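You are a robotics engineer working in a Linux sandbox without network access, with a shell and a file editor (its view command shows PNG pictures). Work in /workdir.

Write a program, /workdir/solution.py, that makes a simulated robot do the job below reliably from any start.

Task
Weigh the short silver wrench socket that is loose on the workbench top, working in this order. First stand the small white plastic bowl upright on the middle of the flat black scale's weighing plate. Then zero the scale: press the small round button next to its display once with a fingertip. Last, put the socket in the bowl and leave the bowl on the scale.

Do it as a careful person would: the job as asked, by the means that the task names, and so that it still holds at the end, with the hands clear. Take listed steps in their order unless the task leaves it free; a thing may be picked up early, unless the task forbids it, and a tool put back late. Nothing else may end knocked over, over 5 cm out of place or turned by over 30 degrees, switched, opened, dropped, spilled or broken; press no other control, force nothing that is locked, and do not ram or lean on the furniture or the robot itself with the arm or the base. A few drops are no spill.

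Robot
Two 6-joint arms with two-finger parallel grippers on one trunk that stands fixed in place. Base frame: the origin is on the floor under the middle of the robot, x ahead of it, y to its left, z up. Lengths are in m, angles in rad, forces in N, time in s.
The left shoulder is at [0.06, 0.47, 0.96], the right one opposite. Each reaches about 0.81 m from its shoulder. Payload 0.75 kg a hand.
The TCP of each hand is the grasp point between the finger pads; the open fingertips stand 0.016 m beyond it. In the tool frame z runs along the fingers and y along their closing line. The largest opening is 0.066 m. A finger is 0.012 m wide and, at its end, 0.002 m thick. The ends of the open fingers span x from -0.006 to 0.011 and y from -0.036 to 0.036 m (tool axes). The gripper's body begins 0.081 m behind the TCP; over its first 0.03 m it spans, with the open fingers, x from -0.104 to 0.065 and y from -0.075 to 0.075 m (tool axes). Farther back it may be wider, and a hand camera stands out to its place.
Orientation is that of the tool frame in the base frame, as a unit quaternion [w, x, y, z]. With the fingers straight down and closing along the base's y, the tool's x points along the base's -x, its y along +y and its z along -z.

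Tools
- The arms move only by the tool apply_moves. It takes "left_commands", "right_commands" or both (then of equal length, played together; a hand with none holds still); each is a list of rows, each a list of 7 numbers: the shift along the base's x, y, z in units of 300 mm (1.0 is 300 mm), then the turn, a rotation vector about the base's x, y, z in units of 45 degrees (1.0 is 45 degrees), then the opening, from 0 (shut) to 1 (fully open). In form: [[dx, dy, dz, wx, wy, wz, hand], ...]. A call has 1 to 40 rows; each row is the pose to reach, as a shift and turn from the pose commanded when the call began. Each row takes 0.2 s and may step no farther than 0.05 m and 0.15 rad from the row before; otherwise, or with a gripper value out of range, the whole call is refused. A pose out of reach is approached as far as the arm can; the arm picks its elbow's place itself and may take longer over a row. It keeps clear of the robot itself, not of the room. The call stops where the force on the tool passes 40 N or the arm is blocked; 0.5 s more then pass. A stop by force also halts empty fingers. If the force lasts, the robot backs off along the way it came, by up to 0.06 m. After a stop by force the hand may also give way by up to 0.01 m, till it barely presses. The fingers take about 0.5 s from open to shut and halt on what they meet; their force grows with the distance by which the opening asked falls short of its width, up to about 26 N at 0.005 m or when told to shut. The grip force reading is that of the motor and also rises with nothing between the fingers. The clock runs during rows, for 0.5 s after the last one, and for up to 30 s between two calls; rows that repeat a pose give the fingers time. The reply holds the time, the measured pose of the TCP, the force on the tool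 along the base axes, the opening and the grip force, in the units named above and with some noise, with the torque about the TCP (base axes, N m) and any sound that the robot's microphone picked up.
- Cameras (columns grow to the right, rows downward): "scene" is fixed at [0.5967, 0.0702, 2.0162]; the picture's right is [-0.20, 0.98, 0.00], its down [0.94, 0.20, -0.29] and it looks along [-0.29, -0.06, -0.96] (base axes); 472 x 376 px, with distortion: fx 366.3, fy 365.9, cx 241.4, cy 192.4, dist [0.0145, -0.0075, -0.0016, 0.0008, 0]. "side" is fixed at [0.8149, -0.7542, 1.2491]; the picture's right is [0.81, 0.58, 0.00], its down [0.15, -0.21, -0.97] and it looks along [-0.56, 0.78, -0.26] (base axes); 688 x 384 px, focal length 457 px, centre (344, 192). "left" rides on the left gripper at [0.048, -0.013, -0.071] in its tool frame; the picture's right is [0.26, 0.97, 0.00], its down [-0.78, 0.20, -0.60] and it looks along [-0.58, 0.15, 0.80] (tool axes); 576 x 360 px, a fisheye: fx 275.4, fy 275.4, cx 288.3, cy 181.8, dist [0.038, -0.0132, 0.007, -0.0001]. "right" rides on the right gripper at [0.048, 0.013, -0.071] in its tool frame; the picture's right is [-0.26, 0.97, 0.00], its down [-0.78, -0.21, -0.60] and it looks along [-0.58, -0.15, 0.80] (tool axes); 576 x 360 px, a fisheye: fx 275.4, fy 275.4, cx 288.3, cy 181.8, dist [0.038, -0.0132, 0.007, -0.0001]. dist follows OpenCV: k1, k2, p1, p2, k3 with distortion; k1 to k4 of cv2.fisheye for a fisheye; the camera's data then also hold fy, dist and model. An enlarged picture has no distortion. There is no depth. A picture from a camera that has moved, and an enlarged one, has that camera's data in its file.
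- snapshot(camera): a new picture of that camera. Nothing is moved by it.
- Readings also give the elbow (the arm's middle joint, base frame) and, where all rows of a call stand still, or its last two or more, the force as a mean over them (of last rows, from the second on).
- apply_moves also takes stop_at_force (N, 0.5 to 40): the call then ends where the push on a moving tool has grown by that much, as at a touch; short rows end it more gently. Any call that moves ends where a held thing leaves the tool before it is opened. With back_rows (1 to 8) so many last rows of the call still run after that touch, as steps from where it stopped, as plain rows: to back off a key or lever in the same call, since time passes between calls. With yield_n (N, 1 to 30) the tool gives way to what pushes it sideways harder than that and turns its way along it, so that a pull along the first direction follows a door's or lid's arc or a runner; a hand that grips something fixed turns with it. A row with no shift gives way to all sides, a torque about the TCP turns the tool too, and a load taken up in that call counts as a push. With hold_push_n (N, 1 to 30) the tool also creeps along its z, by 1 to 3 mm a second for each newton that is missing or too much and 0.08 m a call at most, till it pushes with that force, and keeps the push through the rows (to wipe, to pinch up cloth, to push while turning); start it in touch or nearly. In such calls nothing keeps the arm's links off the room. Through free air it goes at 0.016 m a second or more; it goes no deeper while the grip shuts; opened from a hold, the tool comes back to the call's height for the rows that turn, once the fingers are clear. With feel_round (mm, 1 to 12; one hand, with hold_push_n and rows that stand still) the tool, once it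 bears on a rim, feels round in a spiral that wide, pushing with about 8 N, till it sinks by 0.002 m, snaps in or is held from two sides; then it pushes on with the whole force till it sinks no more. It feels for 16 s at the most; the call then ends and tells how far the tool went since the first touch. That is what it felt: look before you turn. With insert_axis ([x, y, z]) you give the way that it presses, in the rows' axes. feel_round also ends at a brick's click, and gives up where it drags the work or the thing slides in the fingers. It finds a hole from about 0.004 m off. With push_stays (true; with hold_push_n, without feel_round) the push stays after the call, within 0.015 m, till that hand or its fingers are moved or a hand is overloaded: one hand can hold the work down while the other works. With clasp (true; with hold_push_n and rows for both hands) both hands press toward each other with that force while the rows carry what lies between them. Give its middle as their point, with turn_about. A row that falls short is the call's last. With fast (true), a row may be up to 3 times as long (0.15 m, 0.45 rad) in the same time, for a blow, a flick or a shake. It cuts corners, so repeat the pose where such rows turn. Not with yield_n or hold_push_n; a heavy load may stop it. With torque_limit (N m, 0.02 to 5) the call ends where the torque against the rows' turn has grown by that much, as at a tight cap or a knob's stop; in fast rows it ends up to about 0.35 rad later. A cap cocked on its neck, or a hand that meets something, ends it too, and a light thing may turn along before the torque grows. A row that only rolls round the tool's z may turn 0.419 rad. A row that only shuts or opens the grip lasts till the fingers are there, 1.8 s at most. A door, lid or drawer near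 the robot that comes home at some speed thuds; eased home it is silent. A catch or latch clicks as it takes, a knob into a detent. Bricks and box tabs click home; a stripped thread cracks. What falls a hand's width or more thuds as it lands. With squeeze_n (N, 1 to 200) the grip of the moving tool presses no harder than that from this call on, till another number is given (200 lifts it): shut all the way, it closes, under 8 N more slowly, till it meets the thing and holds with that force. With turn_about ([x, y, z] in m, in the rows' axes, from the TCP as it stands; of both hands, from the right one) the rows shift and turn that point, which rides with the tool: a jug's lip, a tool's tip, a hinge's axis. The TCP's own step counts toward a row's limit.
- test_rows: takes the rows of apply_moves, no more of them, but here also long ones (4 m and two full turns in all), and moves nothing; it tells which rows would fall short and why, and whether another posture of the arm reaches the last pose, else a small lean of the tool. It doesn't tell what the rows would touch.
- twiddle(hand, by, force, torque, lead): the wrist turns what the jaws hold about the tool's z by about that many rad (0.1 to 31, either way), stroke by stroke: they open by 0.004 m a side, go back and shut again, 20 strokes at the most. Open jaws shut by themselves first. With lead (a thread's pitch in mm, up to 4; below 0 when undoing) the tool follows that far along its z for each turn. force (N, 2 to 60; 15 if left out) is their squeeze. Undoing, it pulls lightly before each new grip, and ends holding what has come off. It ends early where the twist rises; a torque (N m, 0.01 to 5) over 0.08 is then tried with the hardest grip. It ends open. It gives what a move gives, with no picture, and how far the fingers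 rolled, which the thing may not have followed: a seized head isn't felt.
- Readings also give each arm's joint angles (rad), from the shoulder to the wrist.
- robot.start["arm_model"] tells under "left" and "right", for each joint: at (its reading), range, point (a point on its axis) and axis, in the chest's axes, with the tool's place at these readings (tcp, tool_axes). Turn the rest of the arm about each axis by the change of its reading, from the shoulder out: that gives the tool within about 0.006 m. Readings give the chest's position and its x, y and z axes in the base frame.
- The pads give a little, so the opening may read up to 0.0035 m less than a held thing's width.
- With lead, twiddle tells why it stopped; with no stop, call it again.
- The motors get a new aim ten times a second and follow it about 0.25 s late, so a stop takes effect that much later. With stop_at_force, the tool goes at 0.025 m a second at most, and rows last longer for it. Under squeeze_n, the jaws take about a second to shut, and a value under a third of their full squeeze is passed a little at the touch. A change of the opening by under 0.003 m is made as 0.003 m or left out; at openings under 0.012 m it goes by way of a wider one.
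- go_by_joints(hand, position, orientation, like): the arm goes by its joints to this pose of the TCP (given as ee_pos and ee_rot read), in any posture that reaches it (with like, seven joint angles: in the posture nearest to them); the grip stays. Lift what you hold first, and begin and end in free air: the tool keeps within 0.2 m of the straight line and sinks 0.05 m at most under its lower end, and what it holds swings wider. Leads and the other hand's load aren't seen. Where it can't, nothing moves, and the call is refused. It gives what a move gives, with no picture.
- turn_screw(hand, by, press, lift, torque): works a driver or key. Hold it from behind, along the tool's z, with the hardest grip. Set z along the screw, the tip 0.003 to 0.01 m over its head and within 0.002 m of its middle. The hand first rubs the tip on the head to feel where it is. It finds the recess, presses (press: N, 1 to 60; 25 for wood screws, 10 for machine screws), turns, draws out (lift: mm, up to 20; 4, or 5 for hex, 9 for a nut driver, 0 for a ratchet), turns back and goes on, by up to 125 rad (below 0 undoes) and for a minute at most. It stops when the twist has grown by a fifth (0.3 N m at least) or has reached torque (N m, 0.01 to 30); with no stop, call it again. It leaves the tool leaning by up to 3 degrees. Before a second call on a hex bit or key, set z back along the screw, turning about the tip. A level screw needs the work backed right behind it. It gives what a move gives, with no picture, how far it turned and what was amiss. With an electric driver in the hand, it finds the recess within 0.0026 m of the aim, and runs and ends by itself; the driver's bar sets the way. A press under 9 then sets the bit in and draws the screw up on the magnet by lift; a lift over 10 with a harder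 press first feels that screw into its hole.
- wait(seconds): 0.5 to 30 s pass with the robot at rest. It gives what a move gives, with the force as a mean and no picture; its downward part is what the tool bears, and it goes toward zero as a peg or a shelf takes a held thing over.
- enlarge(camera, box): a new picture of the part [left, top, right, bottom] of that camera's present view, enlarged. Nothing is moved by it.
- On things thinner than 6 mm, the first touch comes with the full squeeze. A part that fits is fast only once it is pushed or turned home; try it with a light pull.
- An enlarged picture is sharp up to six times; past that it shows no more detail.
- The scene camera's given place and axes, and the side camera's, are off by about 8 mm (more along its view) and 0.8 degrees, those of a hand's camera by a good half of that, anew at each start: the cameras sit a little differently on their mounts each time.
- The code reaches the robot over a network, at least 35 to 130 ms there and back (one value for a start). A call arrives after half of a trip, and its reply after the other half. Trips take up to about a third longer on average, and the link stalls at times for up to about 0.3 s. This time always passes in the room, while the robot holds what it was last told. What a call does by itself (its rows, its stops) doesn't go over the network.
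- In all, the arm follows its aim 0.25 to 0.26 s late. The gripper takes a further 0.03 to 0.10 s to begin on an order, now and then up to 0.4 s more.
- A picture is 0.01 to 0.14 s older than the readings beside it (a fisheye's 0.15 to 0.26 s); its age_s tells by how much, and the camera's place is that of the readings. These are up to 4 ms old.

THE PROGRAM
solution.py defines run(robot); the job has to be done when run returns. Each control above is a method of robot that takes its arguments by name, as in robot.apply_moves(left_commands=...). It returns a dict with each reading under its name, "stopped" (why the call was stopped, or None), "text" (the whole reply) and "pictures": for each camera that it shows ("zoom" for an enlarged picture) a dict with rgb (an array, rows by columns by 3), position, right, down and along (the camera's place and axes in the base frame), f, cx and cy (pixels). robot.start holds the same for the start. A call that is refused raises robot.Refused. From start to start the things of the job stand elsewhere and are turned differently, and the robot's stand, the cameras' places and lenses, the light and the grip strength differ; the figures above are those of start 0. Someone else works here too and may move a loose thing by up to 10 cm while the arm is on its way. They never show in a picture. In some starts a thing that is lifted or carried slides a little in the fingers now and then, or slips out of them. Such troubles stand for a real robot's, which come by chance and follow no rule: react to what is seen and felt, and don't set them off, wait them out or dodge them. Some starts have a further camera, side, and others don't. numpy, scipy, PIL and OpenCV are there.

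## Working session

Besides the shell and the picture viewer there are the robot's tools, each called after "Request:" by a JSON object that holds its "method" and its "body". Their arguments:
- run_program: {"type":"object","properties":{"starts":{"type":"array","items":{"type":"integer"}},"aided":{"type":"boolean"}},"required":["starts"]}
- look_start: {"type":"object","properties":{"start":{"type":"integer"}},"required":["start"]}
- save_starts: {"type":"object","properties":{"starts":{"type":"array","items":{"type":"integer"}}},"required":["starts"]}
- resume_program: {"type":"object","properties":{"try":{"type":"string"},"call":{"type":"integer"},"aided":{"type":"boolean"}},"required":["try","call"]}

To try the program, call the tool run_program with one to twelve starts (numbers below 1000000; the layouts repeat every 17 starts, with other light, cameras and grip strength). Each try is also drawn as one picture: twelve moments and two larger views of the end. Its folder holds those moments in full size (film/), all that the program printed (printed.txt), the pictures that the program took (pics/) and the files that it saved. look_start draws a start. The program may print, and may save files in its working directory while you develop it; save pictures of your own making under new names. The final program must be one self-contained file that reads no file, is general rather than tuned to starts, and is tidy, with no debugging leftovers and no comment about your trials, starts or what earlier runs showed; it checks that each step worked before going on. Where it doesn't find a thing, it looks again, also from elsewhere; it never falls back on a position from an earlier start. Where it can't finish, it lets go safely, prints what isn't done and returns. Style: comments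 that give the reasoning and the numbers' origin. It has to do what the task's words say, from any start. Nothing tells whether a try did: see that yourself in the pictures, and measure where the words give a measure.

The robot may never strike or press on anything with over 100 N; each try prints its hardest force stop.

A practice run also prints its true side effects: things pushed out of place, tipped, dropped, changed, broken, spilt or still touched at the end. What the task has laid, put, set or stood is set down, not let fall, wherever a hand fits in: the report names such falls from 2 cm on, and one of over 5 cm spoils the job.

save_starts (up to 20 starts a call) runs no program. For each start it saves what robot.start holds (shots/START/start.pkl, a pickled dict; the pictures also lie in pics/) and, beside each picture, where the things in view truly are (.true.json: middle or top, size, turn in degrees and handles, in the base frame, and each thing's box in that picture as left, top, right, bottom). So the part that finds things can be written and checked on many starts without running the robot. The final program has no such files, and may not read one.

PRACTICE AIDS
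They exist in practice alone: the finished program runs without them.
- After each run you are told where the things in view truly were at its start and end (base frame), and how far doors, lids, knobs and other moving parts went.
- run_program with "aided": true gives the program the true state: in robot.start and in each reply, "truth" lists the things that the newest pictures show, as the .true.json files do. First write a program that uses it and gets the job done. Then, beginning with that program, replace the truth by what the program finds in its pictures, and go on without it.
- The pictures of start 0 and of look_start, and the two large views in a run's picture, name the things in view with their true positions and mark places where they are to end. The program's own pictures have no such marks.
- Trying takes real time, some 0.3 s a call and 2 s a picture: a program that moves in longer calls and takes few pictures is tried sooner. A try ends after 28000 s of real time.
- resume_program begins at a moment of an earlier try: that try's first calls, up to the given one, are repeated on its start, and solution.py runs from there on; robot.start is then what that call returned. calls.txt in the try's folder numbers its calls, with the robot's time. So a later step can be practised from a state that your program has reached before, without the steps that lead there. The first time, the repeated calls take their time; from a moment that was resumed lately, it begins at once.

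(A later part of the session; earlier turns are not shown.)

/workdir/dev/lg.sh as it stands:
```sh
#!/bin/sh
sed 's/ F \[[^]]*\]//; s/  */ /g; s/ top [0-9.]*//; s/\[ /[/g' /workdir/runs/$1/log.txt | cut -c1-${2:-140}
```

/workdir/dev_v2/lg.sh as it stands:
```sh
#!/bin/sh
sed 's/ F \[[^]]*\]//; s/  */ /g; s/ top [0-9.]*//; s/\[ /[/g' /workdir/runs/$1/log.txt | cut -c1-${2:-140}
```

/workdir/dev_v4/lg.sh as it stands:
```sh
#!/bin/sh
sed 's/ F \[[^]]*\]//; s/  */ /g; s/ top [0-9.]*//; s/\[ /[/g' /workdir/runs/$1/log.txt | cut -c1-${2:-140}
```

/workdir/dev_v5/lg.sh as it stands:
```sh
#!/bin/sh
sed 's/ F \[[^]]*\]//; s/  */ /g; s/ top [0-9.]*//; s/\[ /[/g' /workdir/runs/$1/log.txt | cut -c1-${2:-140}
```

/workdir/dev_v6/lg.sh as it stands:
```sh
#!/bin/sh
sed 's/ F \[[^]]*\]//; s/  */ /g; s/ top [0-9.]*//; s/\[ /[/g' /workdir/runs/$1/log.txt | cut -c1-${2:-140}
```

```bash
cd /workdir/dev; ./lg.sh 033_start99 170 | awk '$1>128 && $1<400'
```

```text
130.0 move#96 r to [277.8 -453.1 1163.1] lean 0 bend 1.48 err [-0.3 0. 0. ] w 0.0660
130.0 locate#97 bowl scene OK seen 1.00 match 1.00 -guess [0.7 -5.1 16.6] tilt 0.3 -true [13.7 4.2 24.3] 0
130.0 find bowl [500. 98.3 1001.6]
130.0 locate#98 scale scene OK seen 0.92 match 0.96 -guess [-0. 0.3 -1.1] tilt 1.3 -true [12.9 9.4 6.5] 0
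130.0 find scale [482.9 99.1 925.6]
130.0 off centre True [-0.9 -1.1]
130.0 count 0 4049
130.0 filled False
130.0 locate#100 socket scene OK seen 1.00 match 0.83 -guess [-2.6 -2.4 27.2] tilt 0.2 -true [17.3 4.7 28.9] 0
130.0 find socket [448.1 -69. 935.6]
130.0 plan reach the socket [-0.0044, 'left', 0.016] 1.0s
130.0 relay -0.0044 None
130.0 plan reach the socket [0.5541] 0.0s
137.9 move#101 l to [434.1 -49.6 1010.2] lean 30 bend 0.59 err [-0.5 0.6 0.3] w 0.0660
139.1 locate#103 socket hand OK seen 1.00 match 1.00 -guess [-1.7 1.9 9.1] tilt 0.3 -true [13.4 10.8 10.7] 0
139.1 locate#104 socket scene OK seen 0.93 match 0.67 -guess [2.1 -3.8 23.8] tilt 0.2 -true [17.1 5.2 25.5] 0
139.1 moved? socket False
139.1 adjust l [15.9 6.1 -1.3] [-0.9 1.5 3.8]
139.1 plan reach the socket [0.5541] 0.0s
141.4 move#105 l to [439.9 -57.7 967.8] lean 30 bend 0.64 err [0. -1.1 0.8] w 0.0660
142.5 locate#107 socket hand OK seen 1.00 match 0.98 -guess [-0.1 -0.6 -0.9] tilt 0.3 -true [15. 8.3 0.7] 0
142.5 adjust l [15.9 6.7 -0.4] [-0.9 1.5 3.8]
145.3 move#108 l to [445.8 -65.8 935.5] lean 30 bend 0.63 err [-0.5 -0.4 0.9] w 0.0500
145.3 settle [-0.5 -0.4 0.9]
147.1 grip 0.0 0.0255
149.1 TRUE socket [428. -72. 948.] by [-5. 6. 28.] tilt 1 yaw -47.0
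149.1 move#110 l to [443.1 -61.9 965.5] lean 30 bend 0.59 err [-0.8 1. -0.1] w 0.0255
150.2 locate#112 socket hand OK seen 0.81 match 0.97 -guess [0.4 -1.8 -1.1] tilt 0.5 -true [16.6 7.2 0.9] 1
150.2 plan reach into the bowl [0.0012] 0.2s
153.8 TRUE plastic bowl [496. 98. 956.] by [9. 9. 0.] tilt 0 yaw 166.0
153.8 TRUE socket [453. 46. 932.] by [25. 118. -17.] tilt 0 yaw -57.0
153.8 CALL 113 apply_moves stopped in row 11 (left hand): the held thing left the tool; the commanded pose is now the measured one []
153.8 PRINT Trouble: the left arm was stopped in row 11 (left hand): the held thing left the tool.
155.0 grip 0.012 0.0121
160.0 move#115 l to [275.9 476.8 1159.6] lean 2 bend 1.48 err [-0.5 -0.9 12.8] w 0.0660
160.8 locate#117 bowl scene OK seen 1.00 match 1.00 -guess [9.2 3.2 16.7] tilt 0.4 -true [13.2 3.5 24.4] 0
160.8 find bowl [508.6 106.8 1001.6]
160.8 locate#118 scale scene OK seen 0.90 match 0.94 -guess [-0. 0.3 -1.7] tilt 1.2 -true [12.9 9.4 5.9] 0
160.8 find scale [483. 98.9 925.6]
160.8 off centre True [7.7 7.6]
160.8 count 0 4049
160.8 filled False
160.8 locate#120 socket scene NONE seen 1.00 match 0.25 -guess [-6. 12.8 3. ] tilt 0.0 -true [-10.9 -102.2 -7.4] 0
160.8 locate#122 socket scene OK seen 0.71 match 0.82 -guess [1.2 0.5 26.4] tilt 0.5 -true [14.2 6.5 16. ] 0
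160.8 locate#123 socket scene NONE seen 1.00 match 0.12 -guess [-14.4 -3.2 2. ] tilt 0.0 -true [-9.4 -201.2 -8.4] 0
160.8 locate#123 socket-in scene NONE seen 1.00 match 0.17 -guess [-17.6 -4.7 1. ] tilt 0.0 -true [-12.6 -202.7 -9.4] 0
160.8 locate#123 socket-ly scene NONE seen 1.00 match 0.34 -guess [-18. -2. 0.] tilt 0.0 -true [-13. -200. -9.1] 0
160.8 locate#124 socket scene NONE seen 0.54 match 0.17 -guess [-16.3 13.5 -0.4] tilt 0.0 -true [112.7 127.5 -10.8] 0
160.8 locate#124 socket-in scene NONE seen 0.40 match 0.25 -guess [-18.2 10. 1. ] tilt 0.0 -true [110.8 124. -9.4] 0
160.8 locate#124 socket-ly scene NONE seen 0.52 match 0.47 -guess [-12. 8. 0.] tilt 0.0 -true [117. 122. -9.1] 0
160.8 find socket [466.6 54.7 953.6]
160.8 plan reach the socket [-0.0051, 'left', 0.016] 1.0s
160.8 relay -0.0051 None
160.8 plan reach the socket [0.0333] 0.0s
168.7 move#125 l to [459.2 62.3 1032.7] lean 15 bend 0.63 err [-0.3 -0.1 0.1] w 0.0660
169.8 locate#127 socket hand OK seen 0.80 match 0.98 -guess [1. -0.9 -5. ] tilt 0.4 -true [14.6 7.8 2.7] 0
169.8 locate#128 socket scene NONE seen 0.00 match 0.00 -guess [0.9 -6.3 0. ] tilt 0.0 -true [14.5 2.4 7.6] 0
169.8 moved? socket None
169.8 adjust l [14.9 7.6 4.6] [-0.9 1.5 3.8]
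169.8 plan reach the socket [0.0333] 0.0s
172.5 move#129 l to [462.8 58.6 988.4] lean 15 bend 0.77 err [-0.8 -0.9 0.2] w 0.0660
173.6 locate#131 socket hand OK seen 0.90 match 0.95 -guess [0.5 0. -1.2] tilt 0.4 -true [14.1 8.7 6.4] 0
173.6 adjust l [14.4 7.5 5.8] [-0.9 1.5 3.8]
176.7 move#132 l to [466.5 54.9 954.1] lean 15 bend 0.83 err [-1.5 -1. -1. ] w 0.0500
176.7 settle [-1.5 -1. -1. ]
182.5 TRUE plastic bowl [490. 92. 956.] by [-5. -5. 0.] tilt 1 yaw 168.0
182.5 TRUE socket [451. 44. 933.] by [-2. -2. 1.] tilt 5 yaw -50.0
182.5 grip 0.0 0.0311
184.6 TRUE plastic bowl [491. 96. 979.] by [1. 4. 23.] tilt 10 yaw 167.0
184.6 TRUE socket [449. 47. 963.] by [-2. 3. 30.] tilt 2 yaw -48.0
184.6 move#134 l to [466.5 54.9 984.1] lean 15 bend 0.74 err [-0.8 0.8 -0.4] w 0.0287
185.7 locate#136 socket hand OK seen 0.85 match 0.95 -guess [-1.5 -1.9 -0.1] tilt 1.0 -true [13.5 7.8 6.7] 2
185.7 plan reach into the bowl [0.0022] 0.3s
188.3 TRUE plastic bowl [510. 172. 1047.] by [19. 76. 66.] tilt 12 yaw 175.0
188.3 TRUE socket [474. 119. 1031.] by [24. 72. 66.] tilt 5 yaw -41.0
188.3 move#137 l to [490.7 125.2 1048.1] lean 10 bend 0.59 err [0.6 1.6 2.9] w 0.0286
189.5 TRUE plastic bowl [510. 172. 1051.] by [0. 0. 4.] tilt 12 yaw 175.0
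189.5 TRUE socket [474. 119. 1034.] by [0. 0. 3.] tilt 5 yaw -41.0
189.5 locate#139 bowl hand NONE seen 0.79 match 0.38 -guess [26.5 24. -8.1] tilt 1.5 -true [25.2 -41.3 -95.4] 12
189.5 locate#139 bowl-pr hand NONE seen 0.78 match 0.39 -guess [35.3 18.4 -26.3] tilt 17.0 -true [34. -46.9 -113.6] 12
189.5 PRINT Trouble: the bowl is not where it was.
191.4 TRUE plastic bowl [502. 179. 1066.] by [-8. 7. 15.] tilt 12 yaw 175.0
191.4 TRUE socket [466. 126. 1050.] by [-8. 7. 16.] tilt 5 yaw -41.0
191.4 move#140 l to [482. 132.7 1068.1] lean 10 bend 0.59 err [1.5 1.6 1.8] w 0.0286
193.6 TRUE plastic bowl [492. 94. 967.] by [-10. -85. -99.] tilt 11 yaw 167.0
193.6 TRUE socket [451. 45. 951.] by [-15. -81. -99.] tilt 2 yaw -49.0
193.6 move#141 l to [467.2 53.6 973. ] lean 15 bend 0.78 err [-0.3 0. -1.3] w 0.0286
195.8 TRUE plastic bowl [491. 88. 958.] by [-1. -6. -9.] tilt 3 yaw 168.0
195.8 TRUE socket [450. 41. 935.] by [-1. -4. -16.] tilt 4 yaw -51.0
195.8 move#142 l to [467.2 53.6 953. ] lean 15 bend 0.84 err [-0.4 -3.3 2.5] w 0.0303
197.4 TRUE plastic bowl [495. 92. 956.] by [4. 4. -2.] tilt 0 yaw 169.0
197.4 TRUE socket [451. 41. 932.] by [1. 0. -3.] tilt 0 yaw -49.0
197.4 grip 0.042300000000000004 0.0422
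200.1 move#144 l to [467.1 53.8 1023. ] lean 15 bend 0.59 err [-0.9 -0.7 -0.8] w 0.0422
205.3 move#145 l to [274.4 477.6 1165.8] lean 2 bend 1.48 err [-0.9 0. 1.9] w 0.0660
205.3 locate#146 bowl scene OK seen 1.00 match 1.00 -guess [-0.3 -11.1 17.1] tilt 0.4 -true [13.3 3.7 24.8] 0
205.3 find bowl [507.7 101. 1001.6]
205.3 locate#147 scale scene OK seen 0.91 match 0.96 -guess [-0.1 0.5 -1.4] tilt 1.3 -true [12.9 9.4 6.2] 0
205.3 find scale [483. 99. 925.6]
205.3 off centre True [6.8 1.8]
205.3 count 0 4049
205.3 filled False
205.3 locate#149 socket scene OK seen 0.71 match 0.88 -guess [-0.2 -10.2 17.8] tilt 0.2 -true [15.4 3.5 25.4] 0
205.3 find socket [465.2 49. 953.6]
205.3 plan reach the socket [-0.005, 'left', 0.016] 1.0s
205.3 relay -0.0050 None
205.3 plan reach the socket [0.0334] 0.0s
212.2 move#150 l to [457.8 56.7 1032.7] lean 15 bend 0.61 err [-0.5 1. -1. ] w 0.0660
213.3 locate#152 socket hand OK seen 0.76 match 1.00 -guess [-0.4 0. 1. ] tilt 0.3 -true [13.8 8.1 8.7] 0
213.3 locate#153 socket scene NONE seen 0.00 match 0.00 -guess [4.5 -13.5 0. ] tilt 0.0 -true [18.7 -5.5 7.6] 0
213.3 moved? socket None
213.3 adjust l [14.8 7.5 4.8] [-0.9 1.5 3.8]
213.3 plan reach the socket [0.0334] 0.0s
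215.9 move#154 l to [461.4 52.9 988.4] lean 15 bend 0.74 err [0.3 -0.6 1. ] w 0.0660
217.0 locate#156 socket hand OK seen 0.92 match 0.98 -guess [0. 0.2 -1. ] tilt 0.3 -true [14.2 8.2 6.6] 0
217.0 adjust l [14.8 7.3 5.8] [-0.9 1.5 3.8]
220.0 move#157 l to [465. 49.2 954.1] lean 15 bend 0.81 err [-0.3 -0.9 0.3] w 0.0500
220.0 settle [-0.3 -0.9 0.3]
225.8 TRUE plastic bowl [488. 87. 956.] by [-7. -5. 0.] tilt 1 yaw 172.0
225.8 TRUE socket [450. 38. 933.] by [-1. -3. 1.] tilt 4 yaw -48.0
225.8 grip 0.0 0.0304
227.9 TRUE plastic bowl [488. 89. 976.] by [0. 2. 20.] tilt 11 yaw 170.0
227.9 TRUE socket [448. 40. 961.] by [-2. 2. 28.] tilt 2 yaw -47.0
227.9 move#159 l to [465. 49.2 984.1] lean 15 bend 0.72 err [-2. 0.3 -1.6] w 0.0281
229.0 locate#161 socket hand OK seen 0.85 match 0.98 -guess [-0.4 -2.8 -0.3] tilt 0.5 -true [14.7 7.8 6. ] 1
229.0 plan reach into the bowl [0.002] 0.3s
231.6 TRUE plastic bowl [511. 162. 1044.] by [23. 73. 67.] tilt 11 yaw 178.0
231.6 TRUE socket [476. 108. 1028.] by [28. 69. 66.] tilt 3 yaw -41.0
231.6 move#162 l to [492.8 116.9 1049.8] lean 12 bend 0.59 err [-0.6 0.7 0.4] w 0.0281
232.8 locate#164 bowl hand NONE seen 0.60 match 0.44 -guess [-35.6 5.8 -5. ] tilt 0.6 -true [-38.9 -55.2 -86.4] 11
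232.8 locate#164 bowl-pr hand NONE seen 0.57 match 0.49 -guess [-49.6 2.8 13.8] tilt 17.0 -true [-52.8 -58.2 -67.5] 11
232.8 PRINT Trouble: the bowl is not where it was.
234.7 TRUE plastic bowl [502. 171. 1064.] by [-9. 9. 19.] tilt 12 yaw 178.0
234.7 TRUE socket [468. 117. 1048.] by [-8. 9. 19.] tilt 3 yaw -41.0
234.7 move#165 l to [484.1 124.4 1069.8] lean 12 bend 0.59 err [-0.3 1.5 0.4] w 0.0281
236.8 TRUE plastic bowl [491. 88. 969.] by [-11. -83. -95.] tilt 11 yaw 170.0
236.8 TRUE socket [451. 38. 953.] by [-17. -79. -95.] tilt 1 yaw -48.0
236.8 move#166 l to [465.1 48.4 974.8] lean 15 bend 0.75 err [0.7 -0.2 0.4] w 0.0281
239.1 TRUE plastic bowl [488. 83. 957.] by [-3. -5. -12.] tilt 1 yaw 170.0
239.1 TRUE socket [449. 34. 933.] by [-2. -4. -20.] tilt 3 yaw -50.0
239.1 move#167 l to [465.1 48.4 954.8] lean 15 bend 0.81 err [-0.9 -3.5 0.2] w 0.0301
241.1 TRUE plastic bowl [491. 85. 956.] by [3. 2. -1.] tilt 0 yaw 171.0
241.1 grip 0.0421 0.0418
243.8 move#169 l to [462.8 51. 1024.8] lean 15 bend 0.59 err [-2. -1.3 2.2] w 0.0418
248.9 move#170 l to [274.8 477.4 1165.8] lean 2 bend 1.48 err [-1.2 -0.9 1.7] w 0.0660
248.9 locate#171 bowl scene OK seen 1.00 match 1.00 -guess [-2.9 -12. 16.6] tilt 0.3 -true [13.8 4.1 24.2] 0
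248.9 find bowl [504.2 94.1 1001.6]
248.9 locate#172 scale scene OK seen 0.93 match 0.96 -guess [-0.1 0.6 -1.3] tilt 1.4 -true [12.8 9.5 6.3] 0
248.9 find scale [482.9 99.2 925.6]
248.9 off centre True [3.3 -5.4]
248.9 count 0 4049
248.9 filled False
248.9 locate#174 socket scene OK seen 0.68 match 0.82 -guess [-1.2 -10.5 15.8] tilt 0.2 -true [15. 4.5 23.4] 0
248.9 find socket [462.9 42.5 953.6]
248.9 plan reach the socket [-0.0049, 'left', 0.016] 1.0s
248.9 relay -0.0049 None
248.9 plan reach the socket [0.0334] 0.0s
255.9 move#175 l to [455.1 50.8 1032.7] lean 15 bend 0.59 err [0.5 -0.4 0.1] w 0.0660
257.0 locate#177 socket hand OK seen 0.67 match 0.97 -guess [-0.3 0.1 1.7] tilt 0.4 -true [13.5 8.6 9.3] 0
257.0 locate#178 socket scene NONE seen 0.00 match 0.00 -guess [1.8 -13.5 0. ] tilt 0.0 -true [15.7 -5. 7.6] 0
257.0 moved? socket None
257.0 adjust l [15.1 7.2 4.1] [-0.9 1.5 3.8]
257.0 plan reach the socket [0.0334] 0.0s
259.5 move#179 l to [459.1 46.4 988.4] lean 15 bend 0.72 err [0.5 -1.3 1. ] w 0.0660
260.6 locate#181 socket hand OK seen 0.88 match 1.00 -guess [0.5 -0.1 -1.6] tilt 0.3 -true [14.4 8.4 6. ] 0
260.6 adjust l [14.6 7.3 5.7] [-0.9 1.5 3.8]
263.6 move#182 l to [462.7 42.7 954.1] lean 15 bend 0.78 err [-0.8 -1.6 0.8] w 0.0500
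263.6 settle [-0.8 -1.6 0.8]
269.5 TRUE plastic bowl [486. 80. 956.] by [-5. -5. 0.] tilt 1 yaw 171.0
269.5 TRUE socket [447. 32. 934.] by [-2. -2. 2.] tilt 9 yaw -48.0
269.5 grip 0.0 0.0303
271.5 TRUE plastic bowl [486. 82. 977.] by [0. 2. 21.] tilt 10 yaw 170.0
271.5 TRUE socket [445. 33. 961.] by [-2. 1. 27.] tilt 2 yaw -47.0
271.5 move#184 l to [462.7 42.7 984.1] lean 15 bend 0.69 err [-2.3 -0.2 -1.4] w 0.0282
272.6 locate#186 socket hand OK seen 0.85 match 0.98 -guess [-1.3 -3.1 -0.1] tilt 0.6 -true [14.9 7.4 6.5] 1
272.6 plan reach into the bowl [0.0022] 0.2s
275.2 TRUE plastic bowl [503. 159. 1044.] by [17. 77. 66.] tilt 12 yaw 177.0
275.2 TRUE socket [467. 107. 1028.] by [22. 74. 65.] tilt 5 yaw -41.0
275.2 move#187 l to [483.7 115.3 1050.2] lean 10 bend 0.56 err [-0.4 -0. -0.4] w 0.0281
276.3 locate#189 bowl hand NONE seen 0.79 match 0.30 -guess [31.3 18.4 -23.7] tilt 2.8 -true [32.5 -46.5 -105.1] 12
276.3 locate#189 bowl-pr hand NONE seen 0.54 match 0.44 -guess [-45.5 8.7 12. ] tilt 19.7 -true [-44.2 -56.2 -69.4] 12
276.3 PRINT Trouble: the bowl is not where it was.
278.2 TRUE plastic bowl [495. 167. 1067.] by [-8. 8. 22.] tilt 12 yaw 177.0
278.2 TRUE socket [459. 114. 1051.] by [-8. 7. 22.] tilt 5 yaw -41.0
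278.2 move#190 l to [475.1 123. 1070.2] lean 10 bend 0.56 err [-0.1 0. 3. ] w 0.0281
280.4 TRUE plastic bowl [488. 79. 967.] by [-7. -88. -100.] tilt 10 yaw 169.0
280.4 TRUE socket [446. 31. 951.] by [-13. -83. -100.] tilt 1 yaw -49.0
280.4 move#191 l to [462.4 41.2 974.9] lean 15 bend 0.73 err [-1. -1.3 -1.7] w 0.0281
282.6 TRUE plastic bowl [487. 75. 956.] by [-1. -4. -11.] tilt 1 yaw 170.0
282.6 TRUE socket [446. 28. 933.] by [0. -3. -18.] tilt 3 yaw -50.0
282.6 move#192 l to [462.4 41.2 954.9] lean 15 bend 0.79 err [-0.9 -3.4 -0.3] w 0.0303
284.7 TRUE plastic bowl [490. 78. 956.] by [3. 3. 0.] tilt 0 yaw 170.0
284.7 grip 0.042300000000000004 0.0418
287.4 move#194 l to [458. 46.2 1024.9] lean 15 bend 0.59 err [-2. -0.7 2.3] w 0.0418
292.7 move#195 l to [274.6 477.4 1165.7] lean 2 bend 1.48 err [-1.5 -0.3 1.9] w 0.0660
292.7 locate#196 bowl scene OK seen 1.00 match 0.99 -guess [-0.5 -12. 16.8] tilt 0.4 -true [13.7 4.1 24.4] 0
292.7 find bowl [503.1 87.1 1001.6]
292.7 locate#197 scale scene OK seen 0.98 match 0.96 -guess [0. 0.3 -0.6] tilt 1.5 -true [12.9 9.5 7. ] 0
292.7 find scale [483. 99.3 925.6]
292.7 off centre True [2.1 -12.5]
292.7 count 0 4049
292.7 filled False
292.7 locate#199 socket scene OK seen 0.73 match 0.90 -guess [-2.3 -12. 18.1] tilt 0.2 -true [15.6 3.5 25.7] 0
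292.7 find socket [459.2 34.9 953.6]
292.7 plan reach the socket [-0.0045, 'left', 0.016] 1.0s
292.7 relay -0.0045 None
292.7 plan reach the socket [0.237] 0.0s
299.5 move#200 l to [447.7 45.2 1032.7] lean 15 bend 0.59 err [-1.2 -1.4 -1.2] w 0.0660
300.7 locate#202 socket hand OK seen 0.92 match 0.98 -guess [-0.9 -0. 1. ] tilt 0.4 -true [13.3 7.8 8.7] 0
300.7 locate#203 socket scene OK seen 0.25 match 0.64 -guess [5.8 -10.8 -0. ] tilt 0.0 -true [20. -2.9 7.6] 0
300.7 moved? socket True
300.7 PRINT Trouble: the socket has been moved.
303.9 move#204 l to [421.4 77.2 1102.7] lean 15 bend 0.59 err [-1.5 -1.1 4.5] w 0.0660
308.7 move#205 l to [274.6 477.4 1165.7] lean 2 bend 1.48 err [-1.1 -0.7 0.3] w 0.0660
308.7 locate#206 bowl scene OK seen 1.00 match 0.99 -guess [0.7 -5. 16.7] tilt 0.4 -true [13.7 4.1 24.3] 0
308.7 find bowl [503.1 87.1 1001.6]
308.7 locate#207 scale scene OK seen 0.98 match 0.96 -guess [-0.1 0.3 -0.9] tilt 1.5 -true [12.9 9.6 6.7] 0
308.7 find scale [482.9 99.3 925.6]
308.7 off centre True [2.2 -12.6]
308.7 count 0 4049
308.7 filled False
308.7 locate#209 socket scene OK seen 0.73 match 0.85 -guess [1.4 -4.6 18.7] tilt 0.2 -true [15.6 3.3 26.4] 0
308.7 find socket [459.3 34.9 953.6]
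308.7 plan reach the socket [-0.0045, 'left', 0.016] 1.1s
308.7 relay -0.0045 None
308.7 plan reach the socket [0.237] 0.0s
315.7 move#210 l to [447.7 45.2 1032.7] lean 15 bend 0.59 err [-0.2 0.2 0.3] w 0.0660
316.8 locate#212 socket hand OK seen 0.92 match 0.96 -guess [-1.1 0.1 1.1] tilt 0.6 -true [13.2 8. 8.8] 0
316.8 locate#213 socket scene OK seen 0.24 match 0.69 -guess [1.2 -5.2 -0.3] tilt 0.0 -true [15.5 2.7 7.3] 0
316.8 moved? socket False
316.8 adjust l [15.7 7.2 4.6] [-0.9 1.5 3.8]
316.8 plan reach the socket [0.2373] 0.0s
319.3 move#214 l to [455. 38.2 988.4] lean 15 bend 0.69 err [-0. -1.8 1.4] w 0.0660
320.4 locate#216 socket hand OK seen 0.94 match 0.98 -guess [0.7 -0.4 -1. ] tilt 0.4 -true [15. 7.5 6.6] 0
320.4 adjust l [15. 7.5 5.6] [-0.9 1.5 3.8]
323.5 move#217 l to [459.1 35. 954.1] lean 15 bend 0.75 err [0.9 -0.3 1.1] w 0.0500
323.5 settle [0.9 -0.3 1.1]
329.3 TRUE plastic bowl [481. 76. 956.] by [-8. -1. 0.] tilt 0 yaw 179.0
329.3 grip 0.0 0.0308
331.4 TRUE plastic bowl [481. 79. 976.] by [0. 3. 20.] tilt 8 yaw 179.0
331.4 TRUE socket [442. 30. 959.] by [-1. 3. 26.] tilt 3 yaw -38.0
331.4 move#219 l to [459.1 35. 984.1] lean 15 bend 0.65 err [1.6 2. -4.2] w 0.0287
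332.5 locate#221 socket hand OK seen 0.85 match 1.00 -guess [-1.9 0.4 -0.1] tilt 2.0 -true [14.7 8.1 6.8] 3
332.5 plan reach into the bowl [0.0022] 0.2s
335.0 TRUE plastic bowl [510. 147. 1045.] by [29. 68. 69.] tilt 9 yaw 177.0
335.0 TRUE socket [468. 99. 1028.] by [26. 70. 69.] tilt 4 yaw -42.0
335.0 move#222 l to [485.9 106.1 1048.5] lean 12 bend 0.57 err [0.9 0.4 0.2] w 0.0287
336.1 locate#224 bowl hand NONE seen 0.77 match 0.29 -guess [30.9 43.6 10.1] tilt 1.0 -true [24. -16.3 -72.2] 9
336.1 locate#224 bowl-pr hand NONE seen 0.57 match 0.44 -guess [-49.9 12. 12.1] tilt 18.2 -true [-56.8 -47.9 -70.3] 9
336.1 PRINT Trouble: the bowl is not where it was.
338.1 TRUE plastic bowl [502. 155. 1067.] by [-8. 8. 21.] tilt 9 yaw 177.0
338.1 TRUE socket [460. 107. 1050.] by [-8. 7. 21.] tilt 4 yaw -42.0
338.1 move#225 l to [477.5 113.8 1068.5] lean 12 bend 0.57 err [1.2 0.6 2.9] w 0.0287
340.3 TRUE plastic bowl [484. 76. 969.] by [-18. -79. -98.] tilt 8 yaw 179.0
340.3 TRUE socket [446. 27. 951.] by [-14. -80. -99.] tilt 3 yaw -39.0
340.3 move#226 l to [461.5 35.1 973.8] lean 15 bend 0.68 err [2.1 -1.1 -1.1] w 0.0287
342.5 TRUE plastic bowl [482. 73. 956.] by [-2. -3. -13.] tilt 1 yaw 179.0
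342.5 TRUE socket [443. 24. 933.] by [-3. -3. -18.] tilt 3 yaw -40.0
342.5 move#227 l to [461.5 35.1 953.8] lean 15 bend 0.75 err [0.4 -2.6 0.1] w 0.0306
344.6 TRUE plastic bowl [485. 76. 956.] by [3. 3. 0.] tilt 0 yaw 179.0
344.6 grip 0.0426 0.0422
347.2 move#229 l to [454.3 43.8 1023.8] lean 15 bend 0.59 err [-2.1 -1.3 1.5] w 0.0422
352.6 move#230 l to [275. 477.6 1165.6] lean 2 bend 1.48 err [0.8 -1.7 -0.7] w 0.0660
352.6 locate#231 bowl scene OK seen 1.00 match 1.00 -guess [-4.2 -7.6 17.1] tilt 0.3 -true [13.9 3.5 24.7] 0
352.6 find bowl [498.2 84.6 1001.6]
352.6 locate#232 scale scene OK seen 1.00 match 0.96 -guess [-0. 0.2 -0.7] tilt 1.5 -true [12.9 9.5 7. ] 0
352.6 find scale [482.9 99.3 925.6]
352.6 off centre False [-2.8 -15.1]
352.6 plan carry the bowl to the plate [0.2285, 'left'] 0.1s
357.6 move#233 l to [502.9 169.7 1076.6] lean 16 bend 0.55 err [-0.3 -1.8 0.4] w 0.0660
358.7 locate#235 bowl hand OK seen 0.67 match 1.00 -guess [2.8 -1. -0.2] tilt 0.8 -true [16. 7.5 7.5] 0
358.7 locate#236 bowl scene OK seen 0.90 match 1.00 -guess [0.7 -5. 16.9] tilt 0.3 -true [13.8 3.6 24.6] 0
358.7 moved? bowl False
358.7 adjust l [11.3 7.9 6.5] [-0.5 0.8 3.8]
358.7 plan carry the bowl to the plate [0.2358, 'left'] 0.1s
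361.3 move#237 l to [502.7 158.6 1038.1] lean 16 bend 0.67 err [0.8 -0.1 0.6] w 0.0551
362.4 locate#239 bowl hand OK seen 0.68 match 1.00 -guess [-0.9 0.2 -0.3] tilt 0.5 -true [12.3 8.7 7.3] 0
362.4 adjust l [12.3 8.1 6.2] [-0.9 1. 3.8]
365.0 move#240 l to [502.6 147.5 999.7] lean 16 bend 0.78 err [0.2 0.5 -0.9] w 0.0551
365.0 settle [0.2 0.5 -0.9]
366.4 grip 0.0 0.0019
368.6 TRUE plastic bowl [483. 78. 985.] by [-2. 0. 28.] tilt 0 yaw 178.0
368.6 move#242 l to [502.6 147.5 1029.7] lean 16 bend 0.66 err [-1.5 -0.2 -2. ] w 0.0019
369.7 locate#244 bowl hand OK seen 0.53 match 1.00 -guess [-0.7 2.6 -1.5] tilt 0.7 -true [12.1 8.5 6.2] 0
371.2 TRUE plastic bowl [490. 91. 990.] by [6. 13. 3.] tilt 1 yaw 180.0
371.2 move#245 l to [504.9 160. 1030.2] lean 15 bend 0.70 err [1. 0.2 2.3] w 0.0019
372.4 locate#247 bowl hand OK seen 0.53 match 1.00 -guess [0.1 0. -0.2] tilt 0.3 -true [12.1 9.1 5.9] 1
372.4 locate#248 scale scene OK seen 0.91 match 0.94 -guess [0. 0.1 -1.3] tilt 1.0 -true [12.9 9.4 6.3] 0
372.4 moved? scale False
372.4 locate#249 bowl scene OK seen 0.76 match 1.00 -guess [0.2 -5.3 18.4] tilt 0.6 -true [12.3 3.9 24.3] 1
374.6 TRUE plastic bowl [491. 91. 974.] by [1. 0. -16.] tilt 1 yaw 180.0
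374.6 move#250 l to [504.7 159.9 1013.4] lean 15 bend 0.76 err [1.6 0.9 3.6] w 0.0019
376.6 TRUE plastic bowl [492. 91. 960.] by [1. 0. -14.] tilt 1 yaw 180.0
376.6 move#251 l to [504.7 159.9 998.4] lean 15 bend 0.82 err [1.8 1. 4.8] w 0.0019
377.8 TRUE plastic bowl [496. 92. 956.] by [4. 1. -4.] tilt 0 yaw 180.0
377.8 grip 0.045 0.0451
380.2 move#253 l to [504.3 160.2 1053.4] lean 15 bend 0.59 err [1.3 2.4 -1.1] w 0.0451
384.8 move#254 l to [271.7 478.8 1166.2] lean 1 bend 1.48 err [0.5 -3.2 0.3] w 0.0660
384.8 locate#255 bowl scene OK seen 1.00 match 1.00 -guess [8.7 -3.7 17.5] tilt 0.3 -true [13.6 3.9 25.1] 0
384.8 find bowl [509.1 101.4 1001.6]
384.8 locate#256 scale scene OK seen 0.91 match 0.96 -guess [-0. 0.1 -1.3] tilt 1.3 -true [12.9 9.4 6.4] 0
384.8 find scale [483. 99.1 925.6]
384.8 off centre True [8.1 2. ]
384.8 count 0 4049
384.8 filled False
384.8 locate#258 socket scene OK seen 1.00 match 0.95 -guess [0.3 -7.4 22.6] tilt 0.1 -true [15.5 2.4 30.2] 0
384.8 find socket [457.9 32.9 953.6]
384.8 plan reach the socket [-0.0025, 'left', 0.016] 1.0s
384.8 relay -0.0025 None
384.8 plan reach the socket [2.1479] 0.0s
392.1 move#259 l to [428.3 37.4 1028.2] lean 30 bend 0.47 err [-1.4 0.5 -0.2] w 0.0660
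393.2 locate#261 socket hand OK seen 0.79 match 1.00 -guess [-5.1 0.5 1.4] tilt 0.9 -true [8.8 8.4 9. ] 0
393.2 locate#262 socket scene OK seen 0.71 match 0.90 -guess [1.1 -2.9 12.6] tilt 0.4 -true [15. 5. 20.2] 0
393.2 moved? socket False
393.2 adjust l [16.8 8.2 4.8] [-0.9 1. 3.8]
393.2 plan reach the socket [2.0712] 0.0s
395.6 move#263 l to [442.5 32. 985.8] lean 30 bend 0.56 err [0.5 -1.6 1.8] w 0.0660
396.9 locate#265 socket hand NONE seen 0.52 match 1.00 -guess [2.8 0.3 -2.2] tilt 0.6 -true [16.7 8.2 5.4] 0
396.9 PRINT Trouble: the socket is not where it was.
399.9 move#266 l to [428.1 57.9 1055.8] lean 30 bend 0.56 err [0.7 0.6 4.4] w 0.0660
```

```bash
cd /workdir/dev; cat p6_job.py
```

```text
# ----------------------------------------------------------------------------- the job

PINCH_DEPTH = 0.018     # of the fingertips under the rim: half of the pads' length
CENTRED = 0.010         # the plate leaves 27 mm round the bowl's foot; a third of that is the middle
HAND_ERROR = 0.02       # the scene camera and a hand seldom disagree by more about a place
LONGEST_FALL = 0.046    # 5 cm are too much, and the hand's height may be 4 mm off
STEPS = ("standing the bowl on the scale", "zeroing the scale", "putting the socket in the bowl")


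def pinch(around, along, sign):
    """A hand's pose in the bowl's frame when it pinches the wall at the bearing `around`,
    leaning by `along` in the rim's direction, with its camera to one side or the other."""
    out, forward, _ = rot_z(around).T
    up_wall = np.sin(WALL_LEAN) * out + np.cos(WALL_LEAN) * UP
    closing = sign * np.cross(forward, up_wall)
    fingers = np.sin(along) * forward - np.cos(along) * up_wall
    R = np.column_stack([np.cross(closing, fingers), closing, fingers])
    return Pose((RIM - 0.0015) * out - PINCH_DEPTH * up_wall - R @ TIP, R)


def backed(pose, by):
    return pose.shifted(-by * pose.R[:, 2])


def cheapest(options, what=None):
    """Of (cost, ...) options, the cheapest. With `what`, having none is a trouble."""
    best = min(options, key=lambda option: option[0], default=None)
    if best is None and what:
        raise Trouble(f"no hand can {what}")
    return best


class Job:
    def __init__(self, robot):
        self.room = Room(robot)
        self.hands = self.room.hands
        self.socket = None          # where it was last seen, once the third step has begun
        self.doubted = []           # things that were thought to have been moved
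        self.carries = self.presses_made = self.steps_done = 0
        self.read_zero = None       # the display as the hand saw it after its press

    # ---- looking

    def survey(self):
        for hand in self.hands:
            hand.opening = FULL_OPENING
            for outward in (0.0, -0.4, 0.4):    # other backgrounds for the dark fingers
                if hand.mount_match < 0.85:
                    hand.park(outward)
                    hand.calibrate(hand.picture())
            hand.park()
        self.room.scale = self.find(SCALES, None)
        self.room.map_caddy()

    def find(self, kinds, guess):
        """From above; then with the arms swung out of the way; then with the hands' cameras."""
        thing = self.room.find(kinds, guess)
        if thing is None:
            for hand in self.hands:
                hand.park(0.6)
            thing = self.room.find(kinds, guess)
            for hand in self.hands:
                hand.park()
        for hand in self.hands:
            thing = thing or self.sweep(hand, kinds)
        if thing is None:
            raise Trouble(f"the {kinds[0].name} is not to be seen")
        return thing

    def sweep(self, hand, kinds):
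        """Leaning by 30 degrees, a hand's camera looks straight down at half a metre of bench."""
        room, thing = self.room, None
        for heading in -np.sign(hand.shoulder[1]) * degrees(5, 55, 25):
            spot = hand.shoulder + 0.5 * rot_z(heading)[:, 0]
            hand.travel(Pose([*spot[:2], room.bench + CADDY_HANDLE + 0.05], leaning(heading, 0.5)))
            view = room.cover_bowl(hand.view(), kinds[0], 0.04)
            thing = surest(kind.locate(view, place, 0.015, tilt=0.06)
                           for kind in kinds for place in room.likely(view, kind, spot, (0.2, 0.2)))
            if thing is not None and thing.score > 0.75:    # nothing else vouches for it here
                thing = room.stood(thing, view)
                break
            thing = None
        hand.park()
        return thing

    def moved(self, known, suspect=False):
        """Whether someone has moved a thing; `suspect` decides where the scene camera cannot.
        A thing that was doubted before and then found at the same place again is trusted."""
        moved = self.room.moved(known)
        if not (suspect if moved is None else moved) or any(
                old.kind is known.kind and flat(old.p - known.p) < MOVED / 2 for old in self.doubted):
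            return False
        self.doubted.append(known)
        return True

    def confirm(self, known, suspect=False):
        if self.moved(known, suspect):
            raise Trouble(f"the {known.kind.name} has been moved")

    def sight(self, hand, kinds, known, half, wary=False):
        """Looks at a thing with the hand's camera and corrects the hand by it. At the end of a
        long way (`wary`) a thing that someone has moved must not be taken for the hand's error."""
        view = self.room.cover_bowl(hand.view(), kinds[0], 0.04)
        seen = locate(kinds, view, known, half, tilt=0.06, depth=0.5 * half)
        if seen is None:
            raise Trouble(f"the {kinds[0].name} is not where it was")
        if wary:
            self.confirm(known, flat(seen.p - known.p) > HAND_ERROR)
        return hand.adjust(seen, known), view

    def in_hand(self, hand, kind, held):
        """How the thing lies in the fingers now: it may have slid. They hide most of the bowl."""
        view = hand.view()
        hand.check_load()
        seen = kind.locate(view, hand.pose @ held, 0.015, tilt=0.08, depth=0.008, seen=kind.seen / 2)
        if seen is not None:
            held = hand.pose.inverse() @ seen
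        hand.load = held.at(kind.points)
        return held

    def lift(self, hand, thing, widths):
        """Shuts the fingers, raises the thing by 3 cm and returns its pose in the hand."""
        hand.grip(0.0)
        if not widths[0] < hand.width < widths[1]:
            raise Trouble(f"the fingers missed the {thing.kind.name}")
        held = hand.pose.inverse() @ thing
        hand.load, hand.origin = held.at(thing.kind.points), hand.pose
        hand.rise(0.03, 0.008)
        return self.in_hand(hand, thing.kind, held)

    def set_down(self, hand, held, place, opening):
        """Sets a held thing upright on a place, aiming low by the hand's 2 mm of error."""
        R = hand.pose.R @ held.R
        leave = Pose(place - 0.002 * UP, align(R[:, 2], UP) @ R) @ held.inverse()
        hand.move(hand.above(leave, 0.015), 0.008)
        hand.move(leave, 0.004)
        hand.release(opening)

    # ---- first step: the bowl onto the plate

    def bowl_stands(self):
        """A bowl that is filled, or that won't come nearer, is not lifted again for a trifle."""
        room = self.room
        room.bowl = self.find(BOWLS, room.bowl)         # first, as it may hide much of the scale
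        room.scale = self.find(SCALES, room.scale)
        room.bowl = room.stood(room.bowl, room.whole)
        within = CENTRED if self.socket is None and self.carries < 3 else 1.5 * CENTRED
        return flat(room.bowl.p - room.scale.at(PLATE)) < within

    def on_plate(self, hand, bowl, grasp, bend=0.35):
        """How short of the plate's middle a hand must stay with this grasp, and the bowl's pose
        there, turned with the arm; or None. The other hand can then make up the rest. Up to 5 cm
        short, the bowl stands safely and keeps off the button."""
        p = self.room.scale.at(PLATE) + BOWL_HEIGHT * UP
        heading = bearing(p - hand.shoulder)
        R = rot_z(heading - bearing(bowl.p - hand.shoulder)) @ align(bowl.R[:, 2], UP) @ bowl.R
        for short in np.arange(0, 0.051, 0.005):
            stand = Thing(p - short * rot_z(heading)[:, 0], R, BOWL)
            if hand.reaches(stand @ grasp, bend):
                return short, stand
        return None

    def pinches(self, hand, bowl, like=None):
        """Upright fingers hold best, the camera sees most from the high side, and a centimetre
        short of the middle counts as much as 20 degrees of lean. The elbow has to be bent enough
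        to draw the bowl in without its friction passing for an overload."""
        points = hand_points(hand.side, 0.05)
        for way in itertools.product(degrees(0, 345, 15), degrees(-40, 40, 10), (-1, 1)):
            grasp = pinch(*way)
            take = bowl @ grasp
            end = (hand.reaches(take, 0.45) and hand.reaches(backed(take, 0.08), 0.2)
                   and self.on_plate(hand, bowl, grasp))
            if end and end[0] < 0.036:
                leave = end[1] @ grasp
                if min(self.room.gap(pose.at(points)).min() for pose in (take, leave)) > 0.006:
                    yield (3 * abs(way[1]) - take.R[2, 0] + hand.strain(take) + hand.strain(leave)
                           + 100 * end[0] + (10 * take.distance(like) if like else 0)), hand, take

    def carry_bowl(self):
        room, bowl, what = self.room, self.room.bowl, "carry the bowl to the plate"
        _, hand, take = cheapest((way for hand in self.hands for way in self.pinches(hand, bowl)), what)
        hand.travel(backed(take, 0.08))
        bowl = room.bowl = self.sight(hand, BOWLS, bowl, 0.05, wary=True)[0]
        _, hand, take = cheapest(self.pinches(hand, bowl, take), what)
        hand.opening = 0.055
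        hand.move(backed(take, 0.04))
        self.sight(hand, BOWLS, bowl, 0.02)
        hand.move(take, 0.008)
        hand.settle(take, 0.004)
        room.bowl = self.read_zero = None
        held = self.lift(hand, Thing(bowl.p, bowl.R, BOWL), (EMPTY, 0.009))

        def stand():
            end = self.on_plate(hand, hand.pose @ held, held.inverse(), 0.2)
            if end is None:
                raise Trouble(f"the plate is out of the {hand.side} hand's reach")
            return end[1]

        for _ in range(3):
            hand.travel(hand.above(stand() @ held.inverse(), 0.03), 0.025)
            held = self.in_hand(hand, BOWL, held)
            if not self.moved(room.scale):
                break
            hand.travel(hand.above(hand.origin, 0.05), 0.025)       # out of the camera's way
            room.scale = room.find(SCALES, room.scale) or room.scale
        else:
            raise Trouble("the scale does not stay in its place")
        # The scale is placed by the scene camera; seen by it too, the bowl shares its error.
        hanging = hand.pose @ held
        seen = room.check([BOWL], hanging, 2 * HAND_ERROR)
        if seen is not None:
            hand.shift = hand.shift + room.whole.at_height(seen.p, hanging.p[2]) - hanging.p
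        bowl = stand()
        self.set_down(hand, held, bowl.p, 0.045)
        room.bowl, self.carries = bowl, self.carries + 1
        hand.rise(0.055)
        hand.opening = FULL_OPENING
        hand.park()

    # ---- second step: the button

    def display_zero(self):
        return shows_zero(self.room.view(self.room.scale.at(DISPLAY), 0.05), self.room.scale)

    def zeroed(self):
        """The button is pressed again only where a camera reads a weight and none reads zero."""
        readings = [self.read_zero, self.display_zero()] if self.presses_made else [False]
        return True in readings or False not in readings

    def presses(self, hand):
        scale = self.room.scale
        button = scale.at(BUTTON)
        heading, points = bearing(button - hand.shoulder), hand_points(hand.side, 0.0)
        for lean, turn in itertools.product(degrees(5, 45, 5), degrees(-180, 165, 15)):
            # With no turn the camera looks along the display's edge and reads it.
            R = leaning(heading, lean, heading - bearing(scale.R[:, 0]) + turn)
            press = Pose(button - R @ TIP, R)
            if (hand.reaches(hand.above(press, 0.03)) and hand.reaches(press)
                    and self.room.gap(press.at(points[points[:, 2] < -0.01])).min() > 0.012):
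                yield 2 * lean + abs(turn) + hand.strain(press), hand, press

    def press_button(self):
        """The bowl is checked up to the last moment: the zero is worth nothing without it."""
        scale, bowl = self.room.scale, self.room.bowl
        if self.presses_made == 4:
            raise Trouble("the button does not zero the scale")
        _, hand, press = cheapest(itertools.chain(*map(self.presses, self.hands)), "reach the button")
        hand.opening = 0.0
        hand.travel(hand.above(press, 0.06))
        self.confirm(bowl)
        self.sight(hand, SCALES, scale, 0.05, wary=True)
        hand.move(press.shifted(0.025 * UP))
        _, view = self.sight(hand, SCALES, scale, 0.015)
        self.confirm(bowl)
        if not (self.presses_made and shows_zero(view, scale)):
            # The button travels 2 mm and the aim may be 3 mm off. The arm's give turns what is left
            # into 1 to 2 N a millimetre; at long reach the button's spring needs 7 mm of that.
            depth = 0.015 if self.presses_made else 0.012
            self.presses_made += 1
            hand.move(press.shifted(-depth * UP), 0.004)
            hand.move(press.shifted(0.03 * UP), 0.008)
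            _, view = self.sight(hand, SCALES, scale, 0.015)
        self.read_zero = shows_zero(view, scale)
        hand.rise(0.04)
        hand.opening = FULL_OPENING
        hand.park()

    # ---- third step: the socket into the bowl

    def grasps(self, hand, socket, overlap):
        """The fingers close level and reach down the socket's sides by `overlap`."""
        heading, points = bearing(socket.p - hand.shoulder), hand_points(hand.side, 0.05)
        for lean, swing in itertools.product(degrees(5, 45, 5), degrees(-90, 90, 10)):
            R = leaning(heading + swing, lean)
            take = Pose(socket.p - (overlap - 0.002) * UP - R @ (TIP - [0, 0, 0.002]), R)
            # A lying socket is taken square: by its sides or by its ends.
            askew = abs(np.sin(2 * (heading + swing - bearing(socket.R[:, 0])))) * (socket.kind is LYING)
            if askew < 0.6 and hand.reaches(take):
                gap = self.room.gap(take.at(points))
                if gap.min() > 0.002 and gap[points[:, 2] < -0.01].min() > 0.008:
                    yield 2 * abs(lean - 0.25) + abs(swing) + 4 * askew + hand.strain(take), take

    def drops(self, hand, load):
        """Ways to hold the socket in the bowl. The farther the bowl, the more the hand must
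        lean to reach it, and the sooner it meets the rim: the rest of the way is a fall."""
        bowl = self.room.bowl
        heading, points = bearing(bowl.p - hand.shoulder), hand_points(hand.side, 0.032)
        floor = bowl.at([0, 0, BOWL_FLOOR - BOWL_HEIGHT])
        for lean, ahead in itertools.product(degrees(10, 46, 2), np.arange(0, 0.021, 0.005)):
            R = leaning(heading, lean)
            turned = load @ R.T
            foot = np.r_[turned.mean(axis=0)[:2], turned[:, 2].min()]
            for fall in np.arange(0, LONGEST_FALL + 0.001, 0.002):
                pose = Pose(floor + ahead * rot_z(heading)[:, 0] + fall * UP - foot, R)
                if not hand.reaches(pose, 0.22):
                    break
                gap = self.room.gap(pose.at(points)).min()
                if gap > 0.004:
                    tilt = np.ptp(turned[:, 2]) - SOCKET_HEIGHT
                    yield (fall + 0.5 * max(0.0, 0.01 - gap) + 0.05 * ahead + 0.1 * tilt
                           + 0.002 * hand.strain(pose)), pose
                    if gap > 0.01:
                        break

    def ways(self, hand, socket):
        """A deep grip holds best, a shallow one reaches farthest into the bowl. A lying socket
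        must be taken below its axis. The costs are in metres of fall."""
        for overlap in (0.019,) if socket.kind is LYING else (0.016, 0.012, 0.009):
            grasp = cheapest(self.grasps(hand, socket, overlap))
            if grasp is not None:
                drop = cheapest(self.drops(hand, grasp[1].local(socket.at(socket.kind.points))))
                yield (drop[0] if drop else 0.1) + 0.001 * grasp[0] - 0.4 * overlap, hand, overlap

    def relay(self, socket, cost, other):
        """A bare spot beside the scale from which the other hand, being nearer to the bowl,
        would set the socket down at least a centimetre lower; or None. The chrome shows best
        on a dark ground, which is worth up to 10 cm more of reach."""
        room = self.room
        if cost < 0.005:
            return None
        view, spots = room.view(), []
        # Abreast of the scale there is bench, not floor; toward the robot its edge may be near.
        aside = np.linspace(0.15, 0.24, 10)
        for x, y in itertools.product(np.linspace(-0.09, 0.06, 16), np.r_[-aside, aside]):
            p = room.scale.p + [x, y, socket.kind.height - SCALE_HEIGHT]
            rgb, seen, _ = view.plane(Pose(p - socket.kind.height * UP), (0.018, 0.018), 0.002)
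            far = max(flat(p - hand.shoulder) for hand in self.hands)
            if seen.all() and far < 0.72:   # farther off, a hand must lean by over 45 degrees
                tone = np.log(rgb + 15)
                spots.append((far + 4 * max(0.0, -0.05 - x) + 0.1 * flat(p - socket.p) + 0.1 * tone.mean()
                              + 0.5 * tone.std(axis=(0, 1)).max(), p))
        if not spots:
            return None
        spot = Thing(cheapest(spots)[1], socket.R, socket.kind)
        onward = cheapest(self.ways(other, spot))
        return spot if onward and onward[0] < cost - 0.01 else None

    def carry_socket(self):
        room, what = self.room, "reach the socket"
        socket = self.socket = self.find(SOCKETS, self.socket)
        room.before = room.before or room.view()
        cost, hand, overlap = cheapest((way for hand in self.hands for way in self.ways(hand, socket)), what)
        spot = self.relay(socket, cost, next(other for other in self.hands if other is not hand))
        overlap = max(overlap, 0.014) if spot else overlap
        _, take = cheapest(self.grasps(hand, socket, overlap), what)
        hand.travel(hand.above(backed(take, 0.04), 0.04))
        socket, _ = self.sight(hand, SOCKETS, socket, 0.04, wary=True)
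        _, take = cheapest(self.grasps(hand, socket, 0.019 if socket.kind is LYING else overlap), what)
        hand.move(hand.above(backed(take, 0.02), 0.015))
        self.sight(hand, [socket.kind], socket, 0.015)
        hand.opening = 0.05
        hand.move(take, 0.006)
        hand.settle(take, 0.0025)
        held = self.lift(hand, socket, (0.018, 0.036))

        if spot:
            turn = rot_z(bearing(spot.p - hand.shoulder) - bearing(socket.p - hand.shoulder))
            spot = self.socket = Thing(spot.p, turn @ socket.R, socket.kind)
            hand.travel(hand.above(spot @ held.inverse(), 0.03), 0.025)
            self.set_down(hand, self.in_hand(hand, socket.kind, held), spot.p, hand.width + 0.015)
        else:
            _, leave = cheapest(self.drops(hand, hand.load), "reach into the bowl")
            depth = room.bowl.p[2] - leave.at(hand.load)[:, 2].min()
            hand.travel(hand.above(leave, depth + 0.018), 0.03)
            self.sight(hand, BOWLS, room.bowl, 0.04, wary=True)
            self.in_hand(hand, socket.kind, held)
            _, leave = cheapest(self.drops(hand, hand.load), "reach into the bowl")
            hand.move(hand.above(leave, 0.018), 0.008)
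            hand.move(leave, 0.004)
            hand.release(hand.width + 0.006)
        hand.rise(0.09, 0.01)
        hand.opening = FULL_OPENING
        hand.park()

    # ---- keeping order

    def next_step(self):
        """What a fresh look tells is to be done next; None when the job is done."""
        self.steps_done = 0
        if self.room.scale is None:
            return self.survey
        if not self.bowl_stands():
            return self.carry_bowl
        self.steps_done = 1
        if self.socket is None and not self.zeroed():
            return self.press_button
        self.steps_done = 2
        if self.socket is None or not self.room.bowl_filled() or self.display_zero():
            return self.carry_socket
        return None

    def retire(self):
        """Sets down what a hand still holds where it was taken, and clears the hands away."""
        for hand in self.hands:
            try:
                if hand.origin is not None and hand.width > EMPTY:
                    hand.rise(0.02)
                    hand.travel(hand.above(hand.origin, 0.02))
                    hand.move(hand.origin, 0.005)
            except Trouble as trouble:
                print(f"While setting down: {trouble}.")
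            if hand.origin is not None:
                hand.release(hand.width + 0.012)
            if hand.pose.p[2] < self.room.bench + 0.13:
                hand.rise(0.07)
            hand.opening = FULL_OPENING
            hand.park()


def run(robot):
    job, troubles = Job(robot), []      # those since the last step that went through
    for _ in range(24):     # five rounds if all goes well, and one or two for each mishap
        try:
            if troubles:
                job.retire()
            step = job.next_step()
            if step is None:
                print("Done: the socket is in the bowl, on the scale that was zeroed with that bowl.")
                return
            step()
            troubles.clear()
        except (Trouble, robot.Refused) as error:
            print(f"Trouble: {error}.")
            troubles.append(str(error))
            if troubles.count(str(error)) == 6:     # so often, it is no mishap
                break
    with contextlib.suppress(Trouble, robot.Refused):
        job.retire()
    print(f"Not done: {', '.join(STEPS[job.steps_done:])}.")
```

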